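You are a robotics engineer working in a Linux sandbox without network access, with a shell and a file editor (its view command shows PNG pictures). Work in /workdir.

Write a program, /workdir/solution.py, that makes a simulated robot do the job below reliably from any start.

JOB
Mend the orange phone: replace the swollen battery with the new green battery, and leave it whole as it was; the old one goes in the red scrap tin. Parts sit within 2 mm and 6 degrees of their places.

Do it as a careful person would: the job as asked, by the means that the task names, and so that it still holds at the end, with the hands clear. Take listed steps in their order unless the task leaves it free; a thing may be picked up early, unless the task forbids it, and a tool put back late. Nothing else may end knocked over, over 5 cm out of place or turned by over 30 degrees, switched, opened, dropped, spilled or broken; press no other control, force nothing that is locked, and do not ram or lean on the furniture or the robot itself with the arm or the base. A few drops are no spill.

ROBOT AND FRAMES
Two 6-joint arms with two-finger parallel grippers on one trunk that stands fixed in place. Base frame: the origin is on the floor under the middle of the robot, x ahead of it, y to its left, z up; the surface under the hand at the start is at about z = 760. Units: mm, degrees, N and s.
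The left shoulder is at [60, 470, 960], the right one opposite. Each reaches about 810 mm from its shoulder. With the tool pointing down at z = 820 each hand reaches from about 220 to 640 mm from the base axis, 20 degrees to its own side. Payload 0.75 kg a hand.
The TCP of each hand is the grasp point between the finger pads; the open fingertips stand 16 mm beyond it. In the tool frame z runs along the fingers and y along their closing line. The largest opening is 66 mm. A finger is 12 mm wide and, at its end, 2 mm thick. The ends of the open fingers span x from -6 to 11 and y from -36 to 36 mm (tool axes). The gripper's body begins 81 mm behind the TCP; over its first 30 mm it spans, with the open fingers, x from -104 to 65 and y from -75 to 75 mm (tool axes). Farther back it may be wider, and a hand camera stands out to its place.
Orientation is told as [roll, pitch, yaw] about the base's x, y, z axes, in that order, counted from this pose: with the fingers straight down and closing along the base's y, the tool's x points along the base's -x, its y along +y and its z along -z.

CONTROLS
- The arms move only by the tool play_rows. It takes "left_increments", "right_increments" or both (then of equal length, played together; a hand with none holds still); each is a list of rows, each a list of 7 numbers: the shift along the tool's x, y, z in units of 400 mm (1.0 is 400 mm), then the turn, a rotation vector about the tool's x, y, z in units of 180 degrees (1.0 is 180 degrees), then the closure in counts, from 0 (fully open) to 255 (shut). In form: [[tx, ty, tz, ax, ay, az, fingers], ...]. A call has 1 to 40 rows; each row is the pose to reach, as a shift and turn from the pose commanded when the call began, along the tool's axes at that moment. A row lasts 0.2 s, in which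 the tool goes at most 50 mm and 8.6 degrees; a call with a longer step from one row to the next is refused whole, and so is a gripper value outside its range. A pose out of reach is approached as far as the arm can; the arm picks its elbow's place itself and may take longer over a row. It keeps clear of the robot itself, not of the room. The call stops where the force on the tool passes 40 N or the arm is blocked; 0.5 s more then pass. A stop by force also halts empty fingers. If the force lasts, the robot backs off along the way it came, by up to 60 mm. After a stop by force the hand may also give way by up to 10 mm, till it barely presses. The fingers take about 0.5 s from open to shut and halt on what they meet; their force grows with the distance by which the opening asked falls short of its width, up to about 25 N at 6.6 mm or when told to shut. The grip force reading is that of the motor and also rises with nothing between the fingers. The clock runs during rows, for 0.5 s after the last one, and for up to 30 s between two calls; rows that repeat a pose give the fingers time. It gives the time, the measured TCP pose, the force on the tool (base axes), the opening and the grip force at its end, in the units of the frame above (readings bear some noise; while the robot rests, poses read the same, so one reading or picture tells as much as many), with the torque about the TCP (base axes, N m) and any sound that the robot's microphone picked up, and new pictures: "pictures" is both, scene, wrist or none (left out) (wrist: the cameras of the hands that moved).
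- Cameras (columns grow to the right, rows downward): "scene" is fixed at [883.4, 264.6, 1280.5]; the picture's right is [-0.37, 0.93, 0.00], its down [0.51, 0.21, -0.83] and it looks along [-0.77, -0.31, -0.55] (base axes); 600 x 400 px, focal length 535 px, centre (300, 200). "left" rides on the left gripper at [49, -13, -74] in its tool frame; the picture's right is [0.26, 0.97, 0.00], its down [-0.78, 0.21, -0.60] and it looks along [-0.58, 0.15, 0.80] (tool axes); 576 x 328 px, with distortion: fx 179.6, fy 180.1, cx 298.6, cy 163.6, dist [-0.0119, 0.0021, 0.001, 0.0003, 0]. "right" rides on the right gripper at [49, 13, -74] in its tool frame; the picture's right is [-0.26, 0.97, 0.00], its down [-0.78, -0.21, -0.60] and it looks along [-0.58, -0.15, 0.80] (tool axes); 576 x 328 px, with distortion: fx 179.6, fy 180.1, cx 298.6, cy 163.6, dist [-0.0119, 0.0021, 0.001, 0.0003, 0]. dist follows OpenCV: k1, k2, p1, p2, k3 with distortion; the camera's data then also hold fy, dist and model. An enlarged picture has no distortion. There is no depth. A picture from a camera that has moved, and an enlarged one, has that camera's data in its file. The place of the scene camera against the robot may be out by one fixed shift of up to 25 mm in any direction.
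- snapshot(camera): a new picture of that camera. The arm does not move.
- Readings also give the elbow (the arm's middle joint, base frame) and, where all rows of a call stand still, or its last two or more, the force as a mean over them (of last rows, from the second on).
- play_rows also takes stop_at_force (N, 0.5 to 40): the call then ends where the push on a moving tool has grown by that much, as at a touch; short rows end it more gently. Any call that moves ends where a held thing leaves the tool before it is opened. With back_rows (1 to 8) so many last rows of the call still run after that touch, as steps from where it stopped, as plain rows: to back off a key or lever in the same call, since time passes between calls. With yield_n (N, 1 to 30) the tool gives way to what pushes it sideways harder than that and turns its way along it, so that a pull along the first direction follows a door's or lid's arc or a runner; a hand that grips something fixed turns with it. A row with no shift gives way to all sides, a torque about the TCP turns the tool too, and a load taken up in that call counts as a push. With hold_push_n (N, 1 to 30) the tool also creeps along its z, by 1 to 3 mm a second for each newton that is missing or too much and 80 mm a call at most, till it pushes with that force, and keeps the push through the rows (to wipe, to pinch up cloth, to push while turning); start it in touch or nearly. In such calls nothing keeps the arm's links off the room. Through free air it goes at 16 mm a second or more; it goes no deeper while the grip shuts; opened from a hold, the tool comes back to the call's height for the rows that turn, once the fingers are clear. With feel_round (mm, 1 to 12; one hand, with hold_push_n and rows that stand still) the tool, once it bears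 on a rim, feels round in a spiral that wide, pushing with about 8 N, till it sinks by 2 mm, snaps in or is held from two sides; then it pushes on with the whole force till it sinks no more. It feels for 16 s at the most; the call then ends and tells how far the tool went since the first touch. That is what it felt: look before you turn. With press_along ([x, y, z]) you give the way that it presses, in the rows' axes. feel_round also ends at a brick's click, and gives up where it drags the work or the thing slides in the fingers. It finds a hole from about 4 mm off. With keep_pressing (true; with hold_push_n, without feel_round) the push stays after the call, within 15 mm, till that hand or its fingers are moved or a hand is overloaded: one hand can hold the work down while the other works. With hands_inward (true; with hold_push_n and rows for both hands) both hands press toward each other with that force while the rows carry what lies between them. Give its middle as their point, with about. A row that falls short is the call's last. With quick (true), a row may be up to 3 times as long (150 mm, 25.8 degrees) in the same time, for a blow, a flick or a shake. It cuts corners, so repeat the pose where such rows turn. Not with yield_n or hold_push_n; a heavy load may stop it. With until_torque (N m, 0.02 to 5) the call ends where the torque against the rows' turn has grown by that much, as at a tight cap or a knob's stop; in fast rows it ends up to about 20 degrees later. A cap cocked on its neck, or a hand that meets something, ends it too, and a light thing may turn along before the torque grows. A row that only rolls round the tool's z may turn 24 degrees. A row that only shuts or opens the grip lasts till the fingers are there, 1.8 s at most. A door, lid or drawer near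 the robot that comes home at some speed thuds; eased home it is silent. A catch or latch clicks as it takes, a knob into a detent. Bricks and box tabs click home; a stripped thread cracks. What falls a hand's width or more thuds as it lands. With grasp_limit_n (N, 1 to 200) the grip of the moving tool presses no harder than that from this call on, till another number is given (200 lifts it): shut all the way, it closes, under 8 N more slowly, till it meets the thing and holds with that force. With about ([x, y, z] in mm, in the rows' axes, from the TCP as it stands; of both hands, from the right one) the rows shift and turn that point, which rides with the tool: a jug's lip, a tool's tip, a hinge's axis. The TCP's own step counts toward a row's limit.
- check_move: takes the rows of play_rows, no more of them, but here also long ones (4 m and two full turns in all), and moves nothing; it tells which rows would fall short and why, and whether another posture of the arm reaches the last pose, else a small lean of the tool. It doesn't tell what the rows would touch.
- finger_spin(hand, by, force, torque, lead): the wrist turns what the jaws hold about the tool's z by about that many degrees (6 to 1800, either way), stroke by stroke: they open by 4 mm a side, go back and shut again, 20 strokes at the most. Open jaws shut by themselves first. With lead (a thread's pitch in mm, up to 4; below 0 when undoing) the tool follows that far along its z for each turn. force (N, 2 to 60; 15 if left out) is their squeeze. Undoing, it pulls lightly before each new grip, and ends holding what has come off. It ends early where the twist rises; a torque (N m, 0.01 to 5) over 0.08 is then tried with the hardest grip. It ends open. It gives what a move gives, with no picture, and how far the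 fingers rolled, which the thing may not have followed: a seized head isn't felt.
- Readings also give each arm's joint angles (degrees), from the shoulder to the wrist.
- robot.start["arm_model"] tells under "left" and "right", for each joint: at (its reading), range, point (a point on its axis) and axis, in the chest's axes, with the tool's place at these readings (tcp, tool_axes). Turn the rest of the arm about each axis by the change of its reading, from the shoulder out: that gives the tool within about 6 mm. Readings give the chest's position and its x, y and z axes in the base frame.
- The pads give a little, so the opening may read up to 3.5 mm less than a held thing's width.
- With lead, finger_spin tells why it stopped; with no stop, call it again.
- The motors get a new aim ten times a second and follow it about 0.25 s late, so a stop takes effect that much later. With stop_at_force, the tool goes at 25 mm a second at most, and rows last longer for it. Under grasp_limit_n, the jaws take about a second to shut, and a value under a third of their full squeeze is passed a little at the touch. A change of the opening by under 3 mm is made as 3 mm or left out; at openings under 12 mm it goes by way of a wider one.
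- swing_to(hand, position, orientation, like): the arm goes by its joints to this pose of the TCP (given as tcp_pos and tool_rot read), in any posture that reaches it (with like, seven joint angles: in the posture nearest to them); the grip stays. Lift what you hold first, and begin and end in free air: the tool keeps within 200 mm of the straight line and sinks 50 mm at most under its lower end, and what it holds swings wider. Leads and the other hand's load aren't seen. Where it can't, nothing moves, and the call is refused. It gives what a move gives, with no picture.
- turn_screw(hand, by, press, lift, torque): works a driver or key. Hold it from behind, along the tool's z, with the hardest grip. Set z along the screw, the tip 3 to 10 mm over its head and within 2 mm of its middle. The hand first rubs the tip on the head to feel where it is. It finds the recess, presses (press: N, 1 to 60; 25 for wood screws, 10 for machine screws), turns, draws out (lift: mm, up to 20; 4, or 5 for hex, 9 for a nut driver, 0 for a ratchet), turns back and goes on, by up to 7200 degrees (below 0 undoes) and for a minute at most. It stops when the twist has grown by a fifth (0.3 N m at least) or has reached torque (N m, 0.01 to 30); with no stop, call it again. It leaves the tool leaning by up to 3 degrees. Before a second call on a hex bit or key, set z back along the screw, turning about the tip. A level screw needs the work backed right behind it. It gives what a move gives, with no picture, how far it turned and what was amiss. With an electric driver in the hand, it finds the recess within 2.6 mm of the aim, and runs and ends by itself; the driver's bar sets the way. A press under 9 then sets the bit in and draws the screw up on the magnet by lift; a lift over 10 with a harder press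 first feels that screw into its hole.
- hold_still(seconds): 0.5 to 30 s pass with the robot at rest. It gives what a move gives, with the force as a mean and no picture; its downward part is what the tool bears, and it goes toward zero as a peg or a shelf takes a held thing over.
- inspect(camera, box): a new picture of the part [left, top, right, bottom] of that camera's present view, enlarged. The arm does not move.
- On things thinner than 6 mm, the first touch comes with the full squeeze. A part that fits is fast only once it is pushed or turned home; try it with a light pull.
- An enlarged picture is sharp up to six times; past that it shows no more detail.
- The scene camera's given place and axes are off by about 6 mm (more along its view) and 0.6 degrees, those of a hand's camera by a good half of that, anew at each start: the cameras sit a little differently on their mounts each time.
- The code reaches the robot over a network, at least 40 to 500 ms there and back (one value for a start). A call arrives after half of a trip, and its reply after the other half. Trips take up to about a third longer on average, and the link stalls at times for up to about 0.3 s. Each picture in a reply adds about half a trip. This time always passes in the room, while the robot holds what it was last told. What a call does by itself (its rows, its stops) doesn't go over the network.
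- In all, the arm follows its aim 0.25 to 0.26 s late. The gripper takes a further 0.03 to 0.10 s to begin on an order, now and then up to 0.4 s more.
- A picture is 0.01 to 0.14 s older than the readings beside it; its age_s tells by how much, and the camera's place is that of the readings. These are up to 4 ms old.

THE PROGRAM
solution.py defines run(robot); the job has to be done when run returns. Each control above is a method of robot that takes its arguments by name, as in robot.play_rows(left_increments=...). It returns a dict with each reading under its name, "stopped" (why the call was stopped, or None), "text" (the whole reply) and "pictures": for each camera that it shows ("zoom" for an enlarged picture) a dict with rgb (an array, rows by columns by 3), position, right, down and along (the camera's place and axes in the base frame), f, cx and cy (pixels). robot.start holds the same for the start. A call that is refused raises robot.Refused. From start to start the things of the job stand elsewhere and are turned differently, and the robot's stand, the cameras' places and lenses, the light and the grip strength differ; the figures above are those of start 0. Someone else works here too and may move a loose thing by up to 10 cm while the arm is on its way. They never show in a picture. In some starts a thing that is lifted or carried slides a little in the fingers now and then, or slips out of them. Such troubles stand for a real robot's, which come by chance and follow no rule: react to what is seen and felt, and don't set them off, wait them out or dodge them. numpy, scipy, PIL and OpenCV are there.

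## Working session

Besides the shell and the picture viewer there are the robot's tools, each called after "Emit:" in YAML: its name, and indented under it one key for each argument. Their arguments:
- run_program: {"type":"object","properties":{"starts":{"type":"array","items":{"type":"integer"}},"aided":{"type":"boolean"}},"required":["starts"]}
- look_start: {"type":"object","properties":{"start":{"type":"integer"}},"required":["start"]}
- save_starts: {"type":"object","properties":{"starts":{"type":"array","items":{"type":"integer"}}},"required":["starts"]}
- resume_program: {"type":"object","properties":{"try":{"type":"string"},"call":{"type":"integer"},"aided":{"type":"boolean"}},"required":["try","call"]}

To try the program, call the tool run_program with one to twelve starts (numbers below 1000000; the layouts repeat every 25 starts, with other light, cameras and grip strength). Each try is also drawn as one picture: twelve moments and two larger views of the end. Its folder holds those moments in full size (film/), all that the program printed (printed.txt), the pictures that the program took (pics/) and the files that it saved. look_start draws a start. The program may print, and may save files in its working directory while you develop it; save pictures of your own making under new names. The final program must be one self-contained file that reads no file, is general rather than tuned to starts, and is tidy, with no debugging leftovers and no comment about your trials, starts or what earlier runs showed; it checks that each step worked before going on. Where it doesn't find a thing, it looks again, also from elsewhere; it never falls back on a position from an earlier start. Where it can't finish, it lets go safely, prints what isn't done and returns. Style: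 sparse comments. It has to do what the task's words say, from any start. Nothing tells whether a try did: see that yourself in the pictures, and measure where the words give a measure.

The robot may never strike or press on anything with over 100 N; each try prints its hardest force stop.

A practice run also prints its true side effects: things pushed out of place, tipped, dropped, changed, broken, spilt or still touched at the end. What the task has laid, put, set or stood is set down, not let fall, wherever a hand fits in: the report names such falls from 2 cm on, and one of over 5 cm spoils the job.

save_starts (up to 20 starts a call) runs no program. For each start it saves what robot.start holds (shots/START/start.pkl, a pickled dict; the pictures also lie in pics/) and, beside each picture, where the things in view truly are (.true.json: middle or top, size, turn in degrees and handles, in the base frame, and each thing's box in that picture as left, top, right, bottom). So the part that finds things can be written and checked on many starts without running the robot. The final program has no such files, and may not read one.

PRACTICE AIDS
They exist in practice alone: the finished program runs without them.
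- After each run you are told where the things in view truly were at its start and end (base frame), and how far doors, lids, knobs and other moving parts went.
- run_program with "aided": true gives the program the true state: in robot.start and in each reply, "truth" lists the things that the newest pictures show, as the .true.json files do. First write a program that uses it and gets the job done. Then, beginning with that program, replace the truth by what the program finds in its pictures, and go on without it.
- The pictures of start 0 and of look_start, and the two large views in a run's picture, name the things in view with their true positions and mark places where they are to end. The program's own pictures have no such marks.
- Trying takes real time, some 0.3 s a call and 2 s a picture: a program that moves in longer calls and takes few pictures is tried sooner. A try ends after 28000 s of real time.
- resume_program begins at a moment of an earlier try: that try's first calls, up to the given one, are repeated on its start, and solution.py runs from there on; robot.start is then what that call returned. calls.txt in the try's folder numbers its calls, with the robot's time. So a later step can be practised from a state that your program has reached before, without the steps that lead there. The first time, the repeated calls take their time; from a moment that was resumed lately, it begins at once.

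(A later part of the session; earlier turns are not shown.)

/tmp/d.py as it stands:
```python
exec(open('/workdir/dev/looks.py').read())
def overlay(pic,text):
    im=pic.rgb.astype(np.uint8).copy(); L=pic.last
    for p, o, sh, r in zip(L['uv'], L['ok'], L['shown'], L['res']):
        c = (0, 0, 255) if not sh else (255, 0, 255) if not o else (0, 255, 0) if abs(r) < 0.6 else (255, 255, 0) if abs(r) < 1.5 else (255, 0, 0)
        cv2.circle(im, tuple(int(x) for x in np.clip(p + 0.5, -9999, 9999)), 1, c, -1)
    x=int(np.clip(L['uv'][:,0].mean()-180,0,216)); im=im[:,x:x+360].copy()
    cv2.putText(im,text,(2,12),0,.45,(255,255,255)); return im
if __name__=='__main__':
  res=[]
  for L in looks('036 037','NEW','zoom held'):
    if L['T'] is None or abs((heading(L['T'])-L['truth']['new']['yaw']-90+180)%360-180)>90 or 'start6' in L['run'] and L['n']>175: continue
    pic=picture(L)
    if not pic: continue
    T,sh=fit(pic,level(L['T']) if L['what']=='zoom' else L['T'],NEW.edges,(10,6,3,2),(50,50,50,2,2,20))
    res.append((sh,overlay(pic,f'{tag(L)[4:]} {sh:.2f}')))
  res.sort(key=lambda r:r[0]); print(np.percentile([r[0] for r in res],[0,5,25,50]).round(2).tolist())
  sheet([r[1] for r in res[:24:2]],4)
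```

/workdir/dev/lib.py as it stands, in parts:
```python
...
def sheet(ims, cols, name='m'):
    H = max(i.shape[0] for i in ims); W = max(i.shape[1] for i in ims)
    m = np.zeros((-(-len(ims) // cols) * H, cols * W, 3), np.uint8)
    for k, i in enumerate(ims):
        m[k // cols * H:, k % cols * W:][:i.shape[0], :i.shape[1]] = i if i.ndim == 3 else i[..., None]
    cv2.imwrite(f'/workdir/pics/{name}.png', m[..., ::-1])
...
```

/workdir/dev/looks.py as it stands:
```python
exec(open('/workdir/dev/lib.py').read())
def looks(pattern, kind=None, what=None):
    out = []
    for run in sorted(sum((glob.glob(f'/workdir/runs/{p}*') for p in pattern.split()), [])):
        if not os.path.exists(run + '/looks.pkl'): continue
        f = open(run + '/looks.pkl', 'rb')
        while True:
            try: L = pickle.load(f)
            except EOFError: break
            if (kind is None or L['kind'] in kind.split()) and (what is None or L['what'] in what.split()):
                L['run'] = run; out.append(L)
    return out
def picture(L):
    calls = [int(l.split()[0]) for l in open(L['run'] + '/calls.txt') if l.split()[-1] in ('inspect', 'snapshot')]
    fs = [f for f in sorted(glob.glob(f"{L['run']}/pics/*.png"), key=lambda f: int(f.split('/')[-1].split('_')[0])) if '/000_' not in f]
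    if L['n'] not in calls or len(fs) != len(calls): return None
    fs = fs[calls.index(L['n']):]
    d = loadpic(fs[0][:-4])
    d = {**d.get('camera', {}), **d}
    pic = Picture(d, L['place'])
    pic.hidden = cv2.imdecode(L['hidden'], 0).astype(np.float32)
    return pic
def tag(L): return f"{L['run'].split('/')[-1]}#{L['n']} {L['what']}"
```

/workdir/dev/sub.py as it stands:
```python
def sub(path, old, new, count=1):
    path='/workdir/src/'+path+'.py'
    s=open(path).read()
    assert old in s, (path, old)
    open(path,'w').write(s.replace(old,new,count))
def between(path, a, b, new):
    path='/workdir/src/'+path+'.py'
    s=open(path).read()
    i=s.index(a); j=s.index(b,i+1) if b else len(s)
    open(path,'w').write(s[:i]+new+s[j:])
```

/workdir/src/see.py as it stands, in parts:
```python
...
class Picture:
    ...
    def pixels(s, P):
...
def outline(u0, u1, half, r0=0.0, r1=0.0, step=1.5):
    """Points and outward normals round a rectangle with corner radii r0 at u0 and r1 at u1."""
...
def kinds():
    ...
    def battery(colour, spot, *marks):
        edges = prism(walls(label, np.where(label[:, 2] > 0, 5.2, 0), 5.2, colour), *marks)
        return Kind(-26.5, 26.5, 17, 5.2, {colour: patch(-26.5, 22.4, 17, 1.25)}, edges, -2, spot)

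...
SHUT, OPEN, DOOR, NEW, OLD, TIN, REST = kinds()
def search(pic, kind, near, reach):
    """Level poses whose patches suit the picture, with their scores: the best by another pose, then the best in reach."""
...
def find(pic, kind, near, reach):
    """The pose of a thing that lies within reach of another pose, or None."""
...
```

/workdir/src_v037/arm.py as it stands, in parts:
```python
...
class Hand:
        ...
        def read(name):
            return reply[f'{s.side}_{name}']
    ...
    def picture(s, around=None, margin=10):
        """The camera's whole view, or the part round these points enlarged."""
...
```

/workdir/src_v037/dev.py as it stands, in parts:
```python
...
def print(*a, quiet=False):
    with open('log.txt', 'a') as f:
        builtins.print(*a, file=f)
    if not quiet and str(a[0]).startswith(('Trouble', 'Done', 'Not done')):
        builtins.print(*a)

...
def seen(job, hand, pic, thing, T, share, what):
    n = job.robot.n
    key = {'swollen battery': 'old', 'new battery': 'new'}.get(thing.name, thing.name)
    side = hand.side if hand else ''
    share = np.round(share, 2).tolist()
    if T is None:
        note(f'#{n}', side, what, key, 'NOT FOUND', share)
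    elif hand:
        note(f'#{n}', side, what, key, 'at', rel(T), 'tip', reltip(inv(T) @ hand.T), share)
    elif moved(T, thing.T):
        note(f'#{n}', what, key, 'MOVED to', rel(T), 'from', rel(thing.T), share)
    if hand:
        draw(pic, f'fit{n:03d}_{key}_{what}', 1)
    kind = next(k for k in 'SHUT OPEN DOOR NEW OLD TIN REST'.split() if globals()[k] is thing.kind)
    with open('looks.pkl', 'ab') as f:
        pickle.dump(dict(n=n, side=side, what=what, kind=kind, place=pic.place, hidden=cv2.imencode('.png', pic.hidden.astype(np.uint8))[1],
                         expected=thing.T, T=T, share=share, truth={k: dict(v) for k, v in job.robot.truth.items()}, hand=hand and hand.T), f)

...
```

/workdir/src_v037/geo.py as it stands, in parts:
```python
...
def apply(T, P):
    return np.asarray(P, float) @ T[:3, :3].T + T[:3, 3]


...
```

View /workdir/pics/m.png

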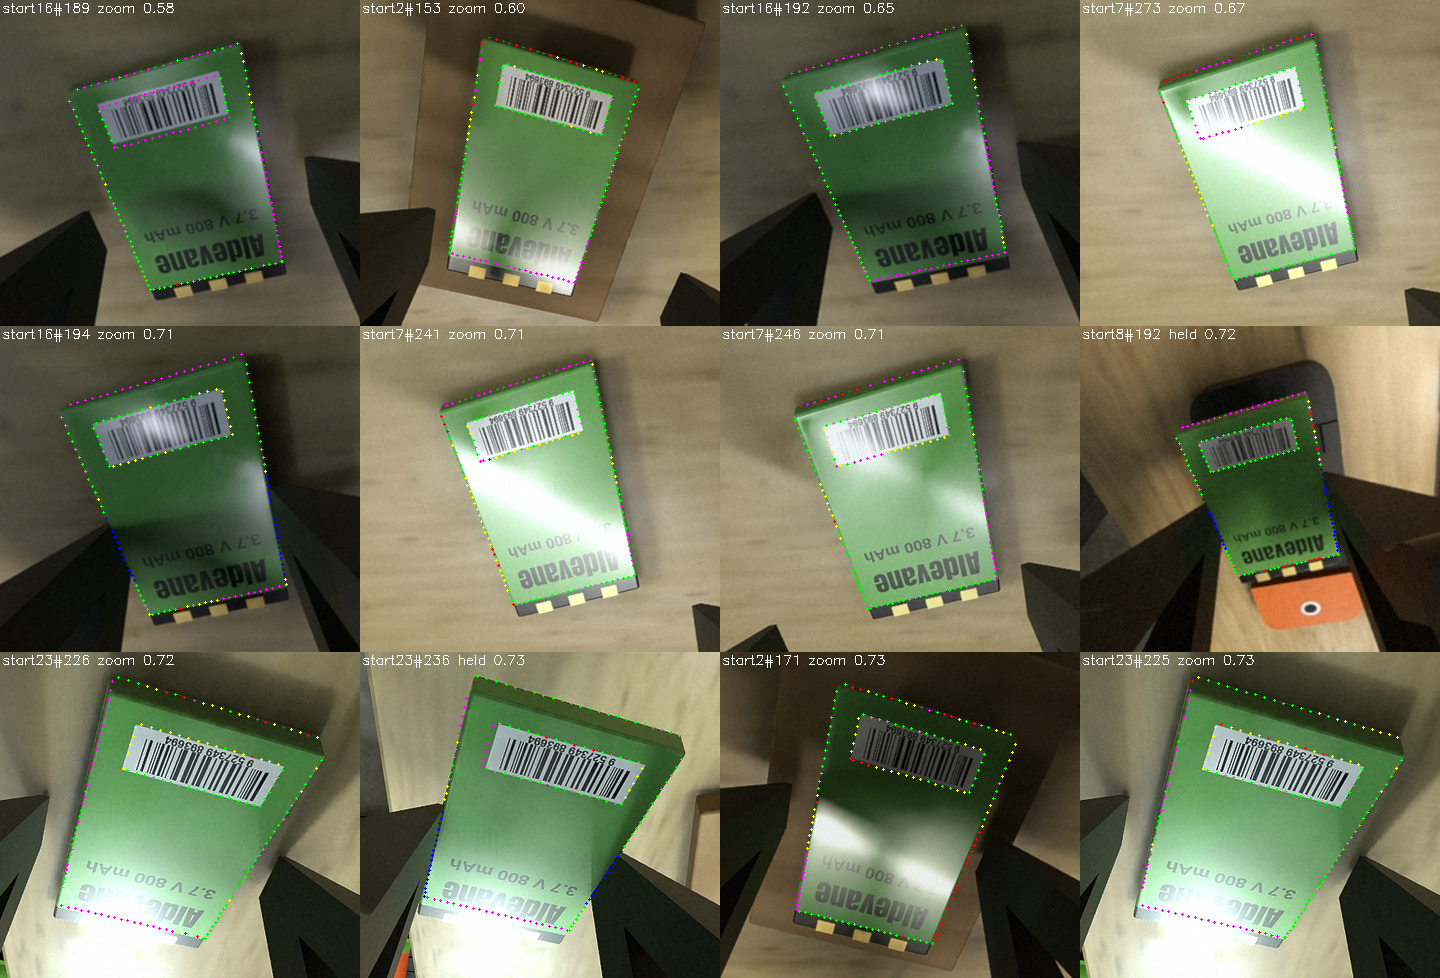

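```bash
cd /workdir && for v in 0.4 0.8 1.2; do cp src/see.py /tmp/see_keep.py; python3 - "$v" <<'E'
import sys
exec(open('/workdir/dev/sub.py').read())
sub('see',"np.where(label[:, 2] > 0, 5.2, 0)","np.where(label[:, 2] > 0, 5.2, "+sys.argv[1]+")")
E
echo "== $v"; python3 /tmp/f.py "NEW OLD" 1 | cut -c1-50; cp /tmp/see_keep.py src/see.py; done
```

```text
== 0.4
NEW 179 share [0.58, 0.7, 0.8, 0.89] repeat 50/90/
    037_start16#180 zoom 0.71 0.71 [3.1 1.4 4.8 0.
    037_start7#299 zoom 0.75 0.54 [1.3 0.1 2.  0.1
OLD 97 share [0.56, 0.85, 0.99, 1.0] repeat 50/90/
    036_start2#104 zoom 1.0 0.6 [0.  6.4 0.1 0.  0
    037_start7#182 zoom 0.56 0.71 [0.6 0.8 1.7 0.3
    037_start9#116 zoom 1.0 0.52 [0.  5.9 0.1 0.  
    037_start9#134 held 0.99 0.9 [3.8 0.1 0.3 0.  
== 0.8
NEW 179 share [0.54, 0.63, 0.77, 0.88] repeat 50/9
    037_start7#241 zoom 0.71 0.48 [1.2 0.2 2.1 0.1
    037_start7#299 zoom 0.74 0.53 [1.2 0.1 1.8 0.1
    037_start8#188 zoom 0.74 0.69 [0.6 0.2 1.7 0.2
OLD 97 share [0.72, 0.91, 0.99, 1.0] repeat 50/90/
    036_start2#104 zoom 1.0 0.6 [0.  6.4 0.1 0.  0
    037_start9#116 zoom 1.0 0.52 [0.  5.9 0.1 0.  
    037_start9#134 held 0.99 0.9 [3.8 0.1 0.3 0.  
== 1.2
NEW 179 share [0.53, 0.63, 0.74, 0.87] repeat 50/9
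    037_start23#201 held 0.53 0.56 [2.5 0.  0.  0.
    037_start23#275 held 0.66 0.67 [1.9 0.4 0.9 0.
    037_start7#241 zoom 0.73 0.5 [1.  0.2 1.8 0.1 
    037_start7#299 zoom 0.75 0.53 [1.1 0.1 1.7 0.1
    037_start8#188 zoom 0.59 0.59 [0.7 0.2 1.7 0.1
OLD 97 share [0.76, 0.93, 1.0, 1.0] repeat 50/90/9
    036_start2#104 zoom 1.0 0.6 [0.  6.4 0.1 0.  0
    037_start9#116 zoom 1.0 0.52 [0.  5.9 0.1 0.  
    037_start9#134 held 0.99 0.9 [3.8 0.1 0.3 0.  
```

```bash
cd /workdir && for s in 4 8 9 16 23; do echo "#### $s"; sed 's/  */ /g' runs/037_start$s/log.txt | grep -v " settled" | grep -B4 -A1 "^Trouble" | cut -c1-190; done
```

```text
#### 4
 press [340.7 65.5 768.8] [ 2.2 4. 24.3] 
 #210 right held new at [342.7 65.1 767.2 -0.1 -0.6 -85.1] tip [ 1.6 -0.2 48.4 5.7 13.2 0.7] 0.58
 #210 right zoom phone at [337.2 54.6 760.2 0. -0.2 -85. ] tip [-8.7 6.3 55.5 5.6 12.8 0.6] 1.0
 misfit [ 0. 6.4 0.6 -0.1 -0.4 -0.1]
Trouble: the new battery is not in its seat
 at call 210 [('left', array([301.3, 219.5, 965.7]), 65.8, array([ 2. , -2.5, -0.6])), ('right', array([342.8, 64. , 815.6]), 43.8, array([ 1.1, 0.7, -2.5]))]
#### 8
 #197 right held new at [327.4 40.7 774.3 0.3 0.3 -94.1] tip [-0.5 0.3 0.9 1.1 -4.2 0.3] 0.86
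 #197 right zoom phone at [327.6 31.3 761.2 0.1 0.2 -94.1] tip [-9.8 -0.6 14. 1.2 -4.1 0.3] 0.87
 #212 right held new at [329. 39.9 770. -0.5 3.7 -94.3] tip [-0.6 0.3 0.8 1.6 -7.8 0.4] 0.87
 #212 right zoom phone at [329.1 31.7 761.4 0.2 0.4 -94. ] tip [-8.8 -0.3 9.4 1. -4.5 0.1] 0.86
Trouble: the right hand cannot reach there
 at call 212 [('left', array([299.1, 221.3, 964.9]), 65.8, array([ 3. , -1.6, 0.3])), ('right', array([329.4, 40.5, 770.9]), 32.8, array([-0.3, 0.1, -1.9]))]
#### 9
 #205 left zoom door at [ 308.2 149. 763.4 -1. 1.4 -111. ] tip [ -9. -0.5 1.6 -0.2 10. 179.9] 0.97
 #207 left zoom door at [ 307.8 149.2 763.3 -1. 1.5 -111. ] tip [ -8.7 -0. 1.6 -0.2 10. 179.9] 0.92
 #210 left held door at [434. 123.2 793.4 0.2 1.1 -81.1] tip [ -8.7 0. 1.5 0.1 10.2 180. ] 0.98
 #210 left wide phone NOT FOUND []
Trouble: the phone is not where it was
 at call 210 [('left', array([432.7, 131.8, 795.1]), 47.1, array([-2.4, 2.5, 0. ])), ('right', array([ 300.1, -281.5, 966.1]), 66.0, array([ 2.9, 2.7, -0.1]))]
#### 16
 #144 right zoom new at [443.2 -76. 771.4 3.6 1.4 10.1] tip [ 0.4 -3. 52. -3.9 8.6 1.9] 0.92
 #146 right zoom new at [443.5 -77. 772. 3.6 1.4 10.1] tip [-0.2 1.7 13.4 -0.1 10.3 0.2] 0.86
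 #153 right zoom new at [443.2 -77.5 771.4 3.7 1.3 9.8] tip [ 0.9 0.4 2.8 -0.1 9.9 0.2] 0.8
 #155 right zoom new at [443.2 -77.4 771.9 3.7 1.2 9.7] tip [ 1. 0.2 2.3 -0.1 10. 0.1] 0.84
Trouble: the right hand cannot reach there
 at call 156 [('left', array([300.9, 279.7, 964.4]), 65.8, array([ 2.1, -1.1, -0.3])), ('right', array([445.4, -76.1, 798.8]), 32.8, array([ 0.1, 0.7, -2.6]))]
--
 #175 right zoom new at [ 450.8 -176.6 754.4 2. -1.1 9.7] tip [ 4.2 1. 63.1 -1.5 15.3 0.2] 0.94
 fetch new battery right [ 0. 0. 2.7 0. 20. 0. ] 0.9
 #179 right wide new at [ 547. -179.4 752.4 -0.1 1.4 7.4] tip [-96.5 15.5 47.7 2.6 17.5 3.2] [[1.13, 0.98], [0.74, 0.58]]
 #180 right zoom new at [ 545.8 -179.4 752.9 0.7 2.9 6.7] tip [-96.7 14.8 44.5 1.6 16.1 3.6] 0.84
Trouble: the right hand cannot reach there
 at call 180 [('left', array([300.9, 279.7, 964.4]), 65.8, array([ 1.7, -1.3, 0.6])), ('right', array([ 450.5, -176.3, 802.4]), 44.7, array([1.4, 0.3, 1.5]))]
--
CHECKPOINT steprefitdoor 256
 fetch door left [ -8. 0. 2.4 0. 20. 180. ] 0.55
 #259 left wide door at [503. 68. 760.6 0.5 -0.1 90.6] tip [-21.2 3.6 42.1 0.4 19.4 -0.3] [[0.98, 0.89]]
 #260 left zoom door at [503.1 68. 760.4 -0.2 -0.3 90.5] tip [-21. 3.2 42.4 1. 19.6 0.1] 0.85
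Trouble: the left hand cannot reach there
 at call 260 [('left', array([499.9, 46.8, 802.7]), 58.8, array([ 0.9, -0.2, 1.1])), ('right', array([ 299.1, -279.8, 965.7]), 65.7, array([2. , 2.1, 0.3]))]
#### 23
 #191 left zoom new at [395.3 -54.8 755.5 0.9 2.1 -90.5] tip [ 0.6 -0.1 4.3 -0.5 -19.4 0.3] 0.65
 #193 left zoom new at [393.7 -55.3 756.2 1.1 2. -90.6] tip [ 0.9 -0.6 3.7 -0.5 -19.1 -0.1] 0.67
 #196 left held new at [ 436.5 92.6 797.7 1. -0.7 -100. ] tip [ -2.3 -0.6 3.9 -1.1 -19.1 0.4] 0.85
 #196 left wide phone NOT FOUND []
Trouble: the phone is not where it was
 at call 196 [('left', array([436.3, 95. , 801.5]), 32.7, array([ 5.3, -3.2, -2.6])), ('right', array([ 297.8, -280.9, 964.4]), 65.9, array([ 1.4, 2.4, -0.1]))]
--
 #226 left zoom new at [388.9 -39.9 755.8 0.6 3. -99. ] tip [ -1.1 -0.6 4.2 -0.6 -19.4 -0.4] 0.63
 #228 left zoom new at [391. -38.9 756.5 0.7 2.8 -98.6] tip [ 2.5 -0.7 3.9 0. -19.7 -1. ] 0.63
 #231 left held new at [ 445.1 87.7 798. 1.1 -1.3 -101.3] tip [ -0.5 -0.6 3.7 -0.9 -18.3 0.1] 0.86
 #231 left wide phone NOT FOUND []
Trouble: the phone is not where it was
 at call 231 [('left', array([444.6, 88.4, 801.6]), 32.7, array([ 5. , -2.7, -1.6])), ('right', array([ 297.8, -281. , 964.4]), 65.9, array([ 2.7, 1.8, -0.7]))]
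--
 press [441.8 75.6 768. ] [-1.1 0.4 9.5] 
#289 t366.2 left at [441.8 76.1 766.8] lag [ 6.5 -8.4 14.3] F [ 1.6 -1.6 13. ] open 32.7 ['heard: snap']
 press [441.8 76.1 766.8] [ 1.6 -1.6 13. ] heard: snap
 #294 left zoom phone at [ 440.2 69.7 758.4 0.1 -0.5 -100.8] tip [ -7.6 0.6 57.4 0.9 -14.7 0.3] 0.39
Trouble: the phone is not where it was
 at call 294 [('left', array([442.2, 77.6, 815.7]), 43.7, array([ 0.4, 0. , -2.5])), ('right', array([ 298.4, -281.6, 964.2]), 65.9, array([1.7, 2.1, 0.3]))]
```

```bash
cd /workdir && sed 's/  */ /g' runs/037_start7/log.txt | sed -n '/not in its seat/,$p' | cut -c1-170 | head -40; sed 's/  */ /g' runs/037_start7/log.txt | grep -B8 'not in its seat' | cut -c1-170; echo; sed 's/  */ /g' runs/037_start4/log.txt | sed -n '/== fit the new/,/== refit/p' | grep -v " settled" | cut -c1-150 | tail -48
```

```text
Trouble: the door is not in its seat
 at call 487 [('left', array([ 369.2, 221.5, 1067.2]), 65.8, array([ 2.8, -0.2, -0.6])), ('right', array([306.7, 54.2, 812.6]), 58.0, array([ 1.5, 0.5, -1.9]))]
 truth: phone [327, 43, 767] y16 t0 | new [317, 41, 769] y17 t0 | door [296, 49, 772] y18 t9 | old [468, 216, 767] y-54 t0
 #489 scene phone NOT FOUND []
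 #489 scene door MOVED to [288.6 73. 794.6 0.4 -1.5 17.3] from [313.2 55.7 795.6 2. -1. 18.1] [[0.72, 0.8], [0.61, 0.58]]
 fetch door left [ -8. 0. 1.6 0. 10. 180. ] 0.02
 #491 left wide door NOT FOUND []
Trouble: the door is not where it was
 at call 491 [('left', array([281.5, 71.8, 840.9]), 58.8, array([-0.6, 3.1, 0.5])), ('right', array([ 297.3, -278. , 959.9]), 66.0, array([ 2.7, 2.4, -0.8]))]
 truth: phone [327, 43, 767] y16 t0 | new [317, 41, 769] y17 t0 | door [296, 49, 772] y18 t9 | old [468, 216, 767] y-54 t0
 #493 scene phone NOT FOUND []
 fetch door left [ -8. 0. 1.6 0. 10. 180. ] 0.02
 #495 left wide door at [306. 62.8 795.2 -0.4 -1. 16.6] tip [ -20.4 15.6 46.7 -0.8 9.4 -179.2] [[0.69, 0.42]]
 #496 left zoom door at [306.2 63. 795.2 -1. -4.2 17.7] tip [-17.7 15.4 47.9 -1.4 6.1 179.6] 0.42
Trouble: the door is not where it was
 at call 496 [('left', array([281.1, 72. , 841.4]), 58.8, array([-0.4, 3.2, -0.2])), ('right', array([ 297.2, -278. , 959.9]), 66.0, array([ 1. , 1.6, -0.2]))]
 truth: phone [327, 43, 767] y16 t0 | new [317, 41, 769] y17 t0 | door [296, 49, 772] y18 t9 | old [468, 216, 767] y-54 t0
 #498 scene phone NOT FOUND []
 hunt door 280.0 70.0 [[0.7, 0.46]]
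 fetch door left [ -8. 0. 1.6 0. 10. 180. ] 0.02
 #503 left wide door at [308. 60.1 794.7 -0.3 -0.5 17. ] tip [ -18.1 -4.9 44.3 -0.1 9.9 -179.5] [[0.7, 0.43]]
 #504 left zoom door at [308.1 60.3 795.1 -1.1 -4.5 17.8] tip [-15.2 -5.5 45. -0.9 5.8 179.7] 0.42
Trouble: the door is not where it was
 at call 504 [('left', array([291.8, 50.3, 838.8]), 58.8, array([-1.3, 3.9, 0.5])), ('right', array([ 297.2, -278. , 959.9]), 66.0, array([ 1.1, 2.2, -0.4]))]
 truth: phone [327, 43, 767] y16 t0 | new [317, 41, 769] y17 t0 | door [296, 49, 772] y18 t9 | old [468, 216, 767] y-54 t0
 #506 scene phone NOT FOUND []
 fetch door left [ -8. 0. 1.6 0. 10. 180. ] 0.02
 #508 left wide door at [306.5 62.7 794.6 -0.3 -0.8 16.6] tip [ -18.7 14.3 45.6 -0.5 9.9 -178.9] [[0.7, 0.42]]
 #509 left zoom door at [306.8 62.6 793.7 -0.9 -4.2 17.7] tip [-15.8 14.4 47.7 -1.1 6.4 179.9] 0.43
Trouble: the door is not where it was
 at call 509 [('left', array([283.9, 71.2, 839.9]), 58.8, array([-1.4, 3.9, 0.5])), ('right', array([ 297.2, -278. , 959.9]), 66.0, array([ 2.6, 1.8, -0.2]))]
 truth: phone [327, 43, 767] y16 t0 | new [317, 41, 769] y17 t0 | door [296, 49, 772] y18 t9 | old [468, 216, 767] y-54 t0
Not done: refit the door, put the phone back
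 #482 right zoom phone at [321.7 47. 760.9 1.2 0.9 20.3] tip [-13.4 10.4 34.7 -0.5 22.4 177.7] 0.85
 right lowered 0 [-8.5 7.4 26.5 1. -1.4 -1.9] F [-0.4 3.5 6.6]
 #483 right held door at [312.9 53.9 793.7 1.7 -0.7 18.4] tip [ -6.9 -0. 2.5 0.1 20.7 179.8] 1.0
 #483 right zoom phone at [321.7 47. 761. 1.3 1. 20.3] tip [-13.4 10.5 34.6 -0.4 22.5 177.7] 0.87
 misfit [-6.4 10.3 23.4 0.4 -1.8 -1.9]
 #487 right held door at [312.6 57.7 797.3 0.4 -1. 18.4] tip [ -6.4 -1.3 15.4 -1.6 21. 178.4] 0.24
 #487 right zoom phone at [320.1 46.3 761.5 1.3 1.1 20.3] tip [-10.8 13.2 50.6 -0.7 23.2 177. ] 0.87
 misfit [-3.8 12. 24.7 0.7 -2.2 -2.1]
Trouble: the door is not in its seat

 right skew [-3. -2.1 0. ] lift -5.71
 #190 right held new at [338. 65.7 777.1 -0.4 0.3 -84.8] tip [-0.3 0.2 1.9 4.9 12.9 1.2] 0.89
 #190 right zoom phone at [340.3 53.7 760.1 -0. -0.2 -85.2] tip [-12.4 -1.1 19. 4.6 13.3 1.4] 1.0
 #193 right held new at [339.3 64.1 770.5 -0.3 -0.3 -84.9] tip [-0.3 0.2 1.9 5. 13. 1.1] 0.89
 #193 right zoom phone at [340.4 53.9 760.2 0. -0.2 -85.2] tip [-10.5 -0.1 12.2 4.6 12.9 1.3] 0.98
 right lowered 4 [ 1. 1.4 3.9 0.4 -0.2 -0.1] F [1.2 0.7 7.2]
 #198 right held new at [340.6 65.3 767.5 0.7 -0. -85.2] tip [-0.3 0.1 1.9 4.6 13.2 1. ] 0.89
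 #198 right zoom phone at [341.3 55. 760.4 0.1 -0.2 -85.5] tip [-10.6 0.3 9.1 5.2 13.4 1.4] 0.98
 misfit [-0.3 0.2 0.7 0.6 0.2 0.3]
 right lowered 0 [0. 0. 2. 0. 0. 0.] F [1.2 0.7 7.2]
 press [340.8 65.7 769.2] [ 0.6 0.6 12.6] 
 press [340.8 65.7 769.3] [ 1.1 1.7 11.8] 
 press [340.7 65.6 769.1] [-0.1 -0.4 14.4] 
 press [340.7 65.5 769. ] [ 0.6 0.1 16.7] 
 press [340.7 65.6 769. ] [ 0.9 0.8 21.1] 
 press [340.7 65.4 769. ] [ 1.9 3.7 24.7] 
 press [340.7 65.5 768.8] [ 2.2 4. 24.3] 
 #210 right held new at [342.7 65.1 767.2 -0.1 -0.6 -85.1] tip [ 1.6 -0.2 48.4 5.7 13.2 0.7] 0.58
 #210 right zoom phone at [337.2 54.6 760.2 0. -0.2 -85. ] tip [-8.7 6.3 55.5 5.6 12.8 0.6] 1.0
 misfit [ 0. 6.4 0.6 -0.1 -0.4 -0.1]
Trouble: the new battery is not in its seat
 at call 210 [('left', array([301.3, 219.5, 965.7]), 65.8, array([ 2. , -2.5, -0.6])), ('right', array([342.8, 64. , 815.6]), 43.8, array([ 1.1, 0.7, 
 truth: phone [339, 51, 767] y-82 t0 | new [337, 61, 770] y-82 t0 | door [435, 66, 762] y-81 t0 | old [467, 207, 767] y198 t0
 fetch new battery left [ 0. 0. 1.9 0. 10. 0. ] 0.0
 #214 left wide new at [330.7 55.5 761.1 -0.2 0.1 -80.4] tip [-6.8 14.5 52.8 0.2 9.4 -4.4] [[1.01, 0.97], [0.73, 0.66]]
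 #215 left zoom new at [330.5 55.9 761.7 -1.7 0.8 -80.6] tip [-7.1 13.2 52.6 1.8 8.8 -4. ] 1.0
 #218 left zoom new at [331.5 55.8 762. -1.8 0.5 -80.3] tip [ 1.7 0.1 12. 0.3 10.3 -0.3] 0.99
 #227 left zoom new at [332.2 55.1 761.7 -2. 0.2 -80.4] tip [-0.8 -0.8 2. 0.1 10.2 0.3] 1.0
 #229 left zoom new at [331.3 55.3 761.7 -2. 0.2 -80.3] tip [-0.9 -0.1 1.9 0. 10.6 0.2] 1.0
 #232 left held new at [336.3 75.9 798.4 -0.2 -0.6 -84.8] tip [-1. -0.1 1.9 0.3 10.9 0.3] 0.88
 #232 left wide phone at [330.5 49.5 759.5 0.1 1.2 -79. ] tip [-26.7 10.8 40.3 0.1 9.1 -5.5] [[0.55, 0.66]]
 #233 left held new at [336.2 76. 798.4 -0.3 -0.6 -84.9] tip [-0.9 -0.1 1.9 0.4 11. 0.4] 1.0
 #233 left zoom phone at [332.3 46.1 753.7 -1.5 -0.9 -80.1] tip [-29. 7.8 47.3 1.5 11.4 -4.1] 0.96
 left skew [ 4.8 -1.7 -0.1] lift -1.54
 #237 left held new at [332.4 56.4 774.6 0.3 0.8 -79.9] tip [-1. -0.1 1.8 0.3 10.2 0.4] 0.9
 #237 left zoom phone at [332.8 46.3 760.6 0. 0.1 -80. ] tip [-10.9 1.2 15.8 0.6 10.9 0.5] 0.87
 #241 left held new at [331.3 56. 771.7 -0.1 -0.1 -80.1] tip [-1.1 -0.1 2.1 0.4 10.3 0.5] 0.91
 #241 left zoom phone at [333.4 46. 760.8 0.1 0.1 -80. ] tip [-11.4 -0.5 12.9 0.2 10. 0.4] 0.88
 left lowered 6 [ 0.5 -0.6 4.3 -0. -0.1 -0.1] F [-0.8 0.8 5. ]
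 #248 left held new at [332.1 55.2 768.7 0.4 -0. -79.9] tip [-1. -0.1 2.1 0.2 10.4 0.4] 0.89
 #248 left zoom phone at [333.3 46.4 760.7 0.1 0.2 -80.2] tip [-10. 0.3 10. 0.5 10.2 0.6] 0.89
 misfit [ 1.1 0.4 1.5 0.3 -0.2 0.2]
 left lowered 0 [0. 0. 2. 0. 0. 0.] F [-0.8 0.8 5. ]
 press [331.9 56.2 770.3] [ 0.1 -0. 8.8] 
#250 t300.9 left at [331.9 56.5 769. ] lag [ 6.5 -6. 11.6] F [ 0.9 -1.7 12.2] open 32.8 ['heard: snap']
 press [331.9 56.5 769. ] [ 0.9 -1.7 12.2] heard: snap
 #255 left zoom phone at [334.1 48.6 761.4 0.1 0.3 -80.6] tip [-7.2 2.3 53.9 0.6 10.2 1.1] 0.99
== refit the door (call 256, t 310.5)
```

```bash
cd /workdir && for d in runs/036* runs/037*; do echo -n "$(basename $d | cut -c5-): "; sed 's/  */ /g' $d/log.txt | awk '/ held /{h=$1} /skew/{ if (prev==h) printf "*"; s=$0; gsub(/skew|lift|eft|ight/,"",s); gsub(/ +/," ",s); sub(/ -?[0-9.]+ ?\]/,"]",s); printf "%s |", s} /zoom phone/{prev=$1}'; echo; done
```

```text
start1:  l [-1.5 1.6] 0.08 | l [-0.8 1.5] -1.13 | l [-1.9 1.5] 1.11 | r [2.9 5.3] 5.54 | l [-0.9 0.7] 2.09 | r [3.8 5.] 2.15 |* r [3.7 5.4] 4.95 |* l [ 0.1 0.3] 2.9 | l [-2. 1.3] 1.47 | l [-0.6 1.4] -0.89 |
start2:  l [-0.2 3.1] 1.92 | l [-0.3 2.8] 1.76 | l [-0.5 3.] 3.05 | r [2.8 0.7] 4.81 | l [-0.3 2.5] 2.37 | r [3.7 0.4] 3.65 |* l [1. 2.3] 3.64 |* l [-0.4 2.2] 2.22 | l [-0.5 2.9] 2.47 | l [-0.3 2.8] 1.94 |
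start3:  r [-0. -0.2] -0.41 | r [ 0.5 -0.3] -0.47 | r [ 0.3 -0.] -0.34 | r [ 0.5 0.1] -0.98 | l [-0.7 0.9] 1.7 | r [ 1. -0.1] -1.74 |* r [ 1.6 -0.] 1.45 |* l [-1.8 0.2] 0.67 | r [ 0.3 0.5] -0.45 | r [-0.2 -0.2] -0.45 |
start5:  l [ 3. -2.2] -0.54 | l [ 3.4 -2.1] -4.26 | l [ 2.8 -1.3] -8.15 | r [ 2. 2.1] 4.48 | l [ 4. -1.3] -10.1 | r [2.7 2.2] 3.98 |* r [ 1.9 2.1] 3.99 |* l [ 5.1 -0.7] -8.46 | l [ 3.2 -1.6] -6.98 | l [ 3.1 -1.7] -6.14 | l [ 3.9 -1.8] -6.57 |
start16:  l [0.1 0.9] -0.02 | l [0.4 1.6] 0.38 | l [-0.5 0.8] 1.92 | r [-0.4 -0.1] -3.79 | l [-0.4 -0.1] 2.14 | r [ 0.1 0.1] -4.84 |* r [ 0.4 -0.1] -1.83 |* l [ 1.2 1.9] 3.37 | l [-1.2 1.] 1.13 | l [ 0.2 1.8] 0.68 |
start20:  l [-0.3 -1.3] -1.78 | l [-0.1 -1.] -1.39 | l [-0.2 -1.] -1.75 | r [2.8 1.1] 6.92 | l [ 0.5 -1.3] -2.13 | r [3.5 1.] 5.42 |* r [2.9 2.5] 2.66 |* l [ 1.6 -0.8] -0.99 | l [-0.4 -1.3] -2.18 | l [-0.1 -1.1] -0.16 |
start23:  l [ 1. -2.3] -0.78 | l [ 1. -2.2] -1.55 | l [ 0.9 -2.5] -1.12 | r [1.2 4.3] 0.98 | l [ 1.4 -2.2] -3.75 | r [1.3 4.] -0.28 |* l [ 1. -2.3] -3.24 |* l [ 1.8 -1.6] -5.27 | l [ 0.4 -2.1] -1.68 | l [ 0.5 -2.] -1.04 |
start4:  l [ 4. -1.8] -2.35 | l [ 4.1 -1.7] -5.02 | l [ 3.5 -1.8] -4.99 | r [-2.1 -1.8] -8.23 | l [ 3.7 -0.4] -8.51 | r [-1.2 -1.4] -10.9 |* r [-3. -2.1] -5.71 |* l [ 4.8 -1.7] -1.54 |* l [ 5.2 -0.3] -6.85 | l [ 3.6 -2.2] -4.32 | l [ 4.3 -1.7] -5.18 |
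start6:  l [ 2.5 -1.4] -0.92 | l [ 2.9 -1.7] -1.19 | l [ 2.1 -1.8] -1.25 | r [-2.7 -2.8] -8.83 | l [ 2.6 -0.5] -4.72 | r [-2.4 -3.2] -11.25 |
start7:  l [-0.9 -0.1] -0.57 | l [-0.1 0.2] -1.52 | r [0.7 1.3] -2.18 | l [-0.5 0.8] -2.16 |* r [0.4 1.] -1.13 |* r [0.6 2.9] -1.14 |* r [2. 6.9] 1.44 |* r [-1.5 8.8] 5.42 |
start8:  l [3.2 2.1] -1.7 | l [3.5 1.9] -2.64 | l [3.3 1.8] -3.25 | r [ 1. -1.3] -1.41 | l [2.3 1.1] -5.94 | r [ 1.9 -1.6] -2.36 |* r [ 2.6 0.1] 1.42 |* r [ 2.7 -0.7] 1.2 |* l [4.7 3.5] -3.59 | l [3.3 1.9] -2.73 | l [3.3 1.8] -2.99 |
start9:  l [ 2.2 -0.9] -2.6 | l [ 2.2 -0.8] -2.73 | l [ 2.3 -1.1] -2.98 | r [-0.7 -0.1] -3.72 | l [ 2.6 -1.1] -4.96 | r [-0.6 0.] -4.0 |* l [ 3.7 -0.5] -0.06 |* l [ 2.3 -1.2] -4.01 | l [ 2.1 -0.9] -2.89 | l [ 1.9 -0.7] -2.7 |
```

```bash
cd /workdir && cat > /tmp/g.py <<'E'
exec(open('/tmp/d.py').read().split("if __name__")[0])
ims=[]
for L in looks('035 036 037','OPEN','wide'):
    pic=picture(L)
    if not pic or pic.hidden[100:200,280:320].mean()<0.3: continue
    c=search(pic,OPEN,L['expected'],130)
    T=find(pic,OPEN,L['expected'],130)
    print(tag(L),[round(s,2) for s,_ in c],pic.found)
    if T is None or pic.found[0][0]<0.45:
        im=pic.rgb.copy(); im[pic.hidden>0]*=(.6,.6,1); im=im.astype(np.uint8)
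        for p in pic.pixels(apply(L['expected'],np.c_[outline(-56,56,24)[:,:2],np.full(len(outline(-56,56,24)),10)])): cv2.circle(im,tuple(int(x) for x in p),1,(255,255,0),-1)
        cv2.putText(im,tag(L),(2,12),0,.45,(255,255,255)); ims.append(im[:,100:470])
sheet(ims[:8],4)
E
python3 /tmp/g.py
```

```text
036_start1#160 wide [np.float64(0.51), np.float64(0.56), np.float64(0.36), np.float64(0.35), np.float64(0.34)] [[0.51, 0.84]]
036_start1#213 wide [np.float64(0.4), np.float64(0.35), np.float64(0.35), np.float64(0.31), np.float64(0.3)] [[0.4, 0.99]]
036_start2#176 wide [np.float64(0.57), np.float64(0.5), np.float64(0.44), np.float64(0.37), np.float64(0.35)] [[0.57, 0.87]]
036_start2#224 wide [np.float64(0.31), np.float64(0.27), np.float64(0.26), np.float64(0.26), np.float64(0.23)] [[0.31, 1.0]]
036_start3#165 wide [np.float64(0.58), np.float64(0.5), np.float64(0.42), np.float64(0.4), np.float64(0.34)] [[0.58, 0.87]]
036_start3#226 wide [np.float64(0.33), np.float64(0.4), np.float64(0.31), np.float64(0.29), np.float64(0.29)] [[0.33, 1.0]]
036_start5#178 wide [np.float64(0.29), np.float64(0.37), np.float64(0.28), np.float64(0.25), np.float64(0.25)] [[0.29, 0.88]]
036_start5#219 wide [np.float64(0.53), np.float64(0.5), np.float64(0.48), np.float64(0.42), np.float64(0.4)] [[0.53, 0.95]]
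037_start16#230 wide [np.float64(0.55), np.float64(0.46), np.float64(0.44), np.float64(0.43), np.float64(0.4)] [[0.55, 0.89]]
037_start16#276 wide [np.float64(0.4), np.float64(0.43), np.float64(0.36), np.float64(0.35), np.float64(0.33)] [[0.4, 0.96]]
037_start20#178 wide [np.float64(0.41), np.float64(0.37), np.float64(0.36), np.float64(0.34), np.float64(0.33)] [[0.41, 1.0]]
037_start20#218 wide [np.float64(0.52), np.float64(0.48), np.float64(0.46), np.float64(0.44), np.float64(0.41)] [[0.52, 0.92]]
037_start23#196 wide [np.float64(0.29), np.float64(0.55), np.float64(0.47), np.float64(0.45), np.float64(0.41)] []
037_start23#231 wide [np.float64(0.32), np.float64(0.6), np.float64(0.47), np.float64(0.46), np.float64(0.42)] []
037_start23#271 wide [np.float64(0.27), np.float64(0.56), np.float64(0.47), np.float64(0.45), np.float64(0.42)] [[0.27, 0.99]]
037_start23#313 wide [np.float64(0.52), np.float64(0.51), np.float64(0.48), np.float64(0.44), np.float64(0.42)] [[0.52, 0.87]]
037_start4#184 wide [np.float64(0.51), np.float64(0.51), np.float64(0.34), np.float64(0.32), np.float64(0.3)] [[0.51, 0.94], [0.51, 0.93]]
037_start4#232 wide [np.float64(0.55), np.float64(0.54), np.float64(0.5), np.float64(0.46), np.float64(0.46)] [[0.55, 0.66]]
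037_start4#270 wide [np.float64(0.43), np.float64(0.41), np.float64(0.4), np.float64(0.38), np.float64(0.35)] [[0.43, 0.98]]
037_start7#223 wide [np.float64(0.45), np.float64(0.51), np.float64(0.51), np.float64(0.47), np.float64(0.44)] []
037_start7#258 wide [np.float64(0.49), np.float64(0.55), np.float64(0.46), np.float64(0.46), np.float64(0.45)] []
037_start7#310 wide [np.float64(0.48), np.float64(0.51), np.float64(0.49), np.float64(0.47), np.float64(0.44)] [[0.48, 0.84]]
037_start7#358 wide [np.float64(0.51), np.float64(0.47), np.float64(0.4), np.float64(0.38), np.float64(0.36)] [[0.51, 0.94]]
037_start7#437 wide [np.float64(0.43), np.float64(0.38), np.float64(0.37), np.float64(0.32), np.float64(0.32)] [[0.43, 1.0]]
037_start7#466 wide [np.float64(0.48), np.float64(0.44), np.float64(0.4), np.float64(0.38), np.float64(0.36)] [[0.48, 0.93]]
037_start8#191 wide [np.float64(0.56), np.float64(0.42), np.float64(0.42), np.float64(0.39), np.float64(0.37)] [[0.56, 0.89]]
037_start8#242 wide [np.float64(0.56), np.float64(0.46), np.float64(0.41), np.float64(0.39), np.float64(0.39)] [[0.56, 0.86]]
037_start8#286 wide [np.float64(0.41), np.float64(0.39), np.float64(0.37), np.float64(0.36), np.float64(0.36)] [[0.41, 0.93]]
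037_start9#170 wide [np.float64(0.59), np.float64(0.41), np.float64(0.41), np.float64(0.38), np.float64(0.38)] [[0.59, 0.9]]
037_start9#210 wide [np.float64(0.2), np.float64(0.27), np.float64(0.21), np.float64(0.19), np.float64(0.17)] []
037_start9#244 wide [np.float64(0.27), np.float64(0.27), np.float64(0.24), np.float64(0.22), np.float64(0.21)] [[0.27, 1.0]]
```

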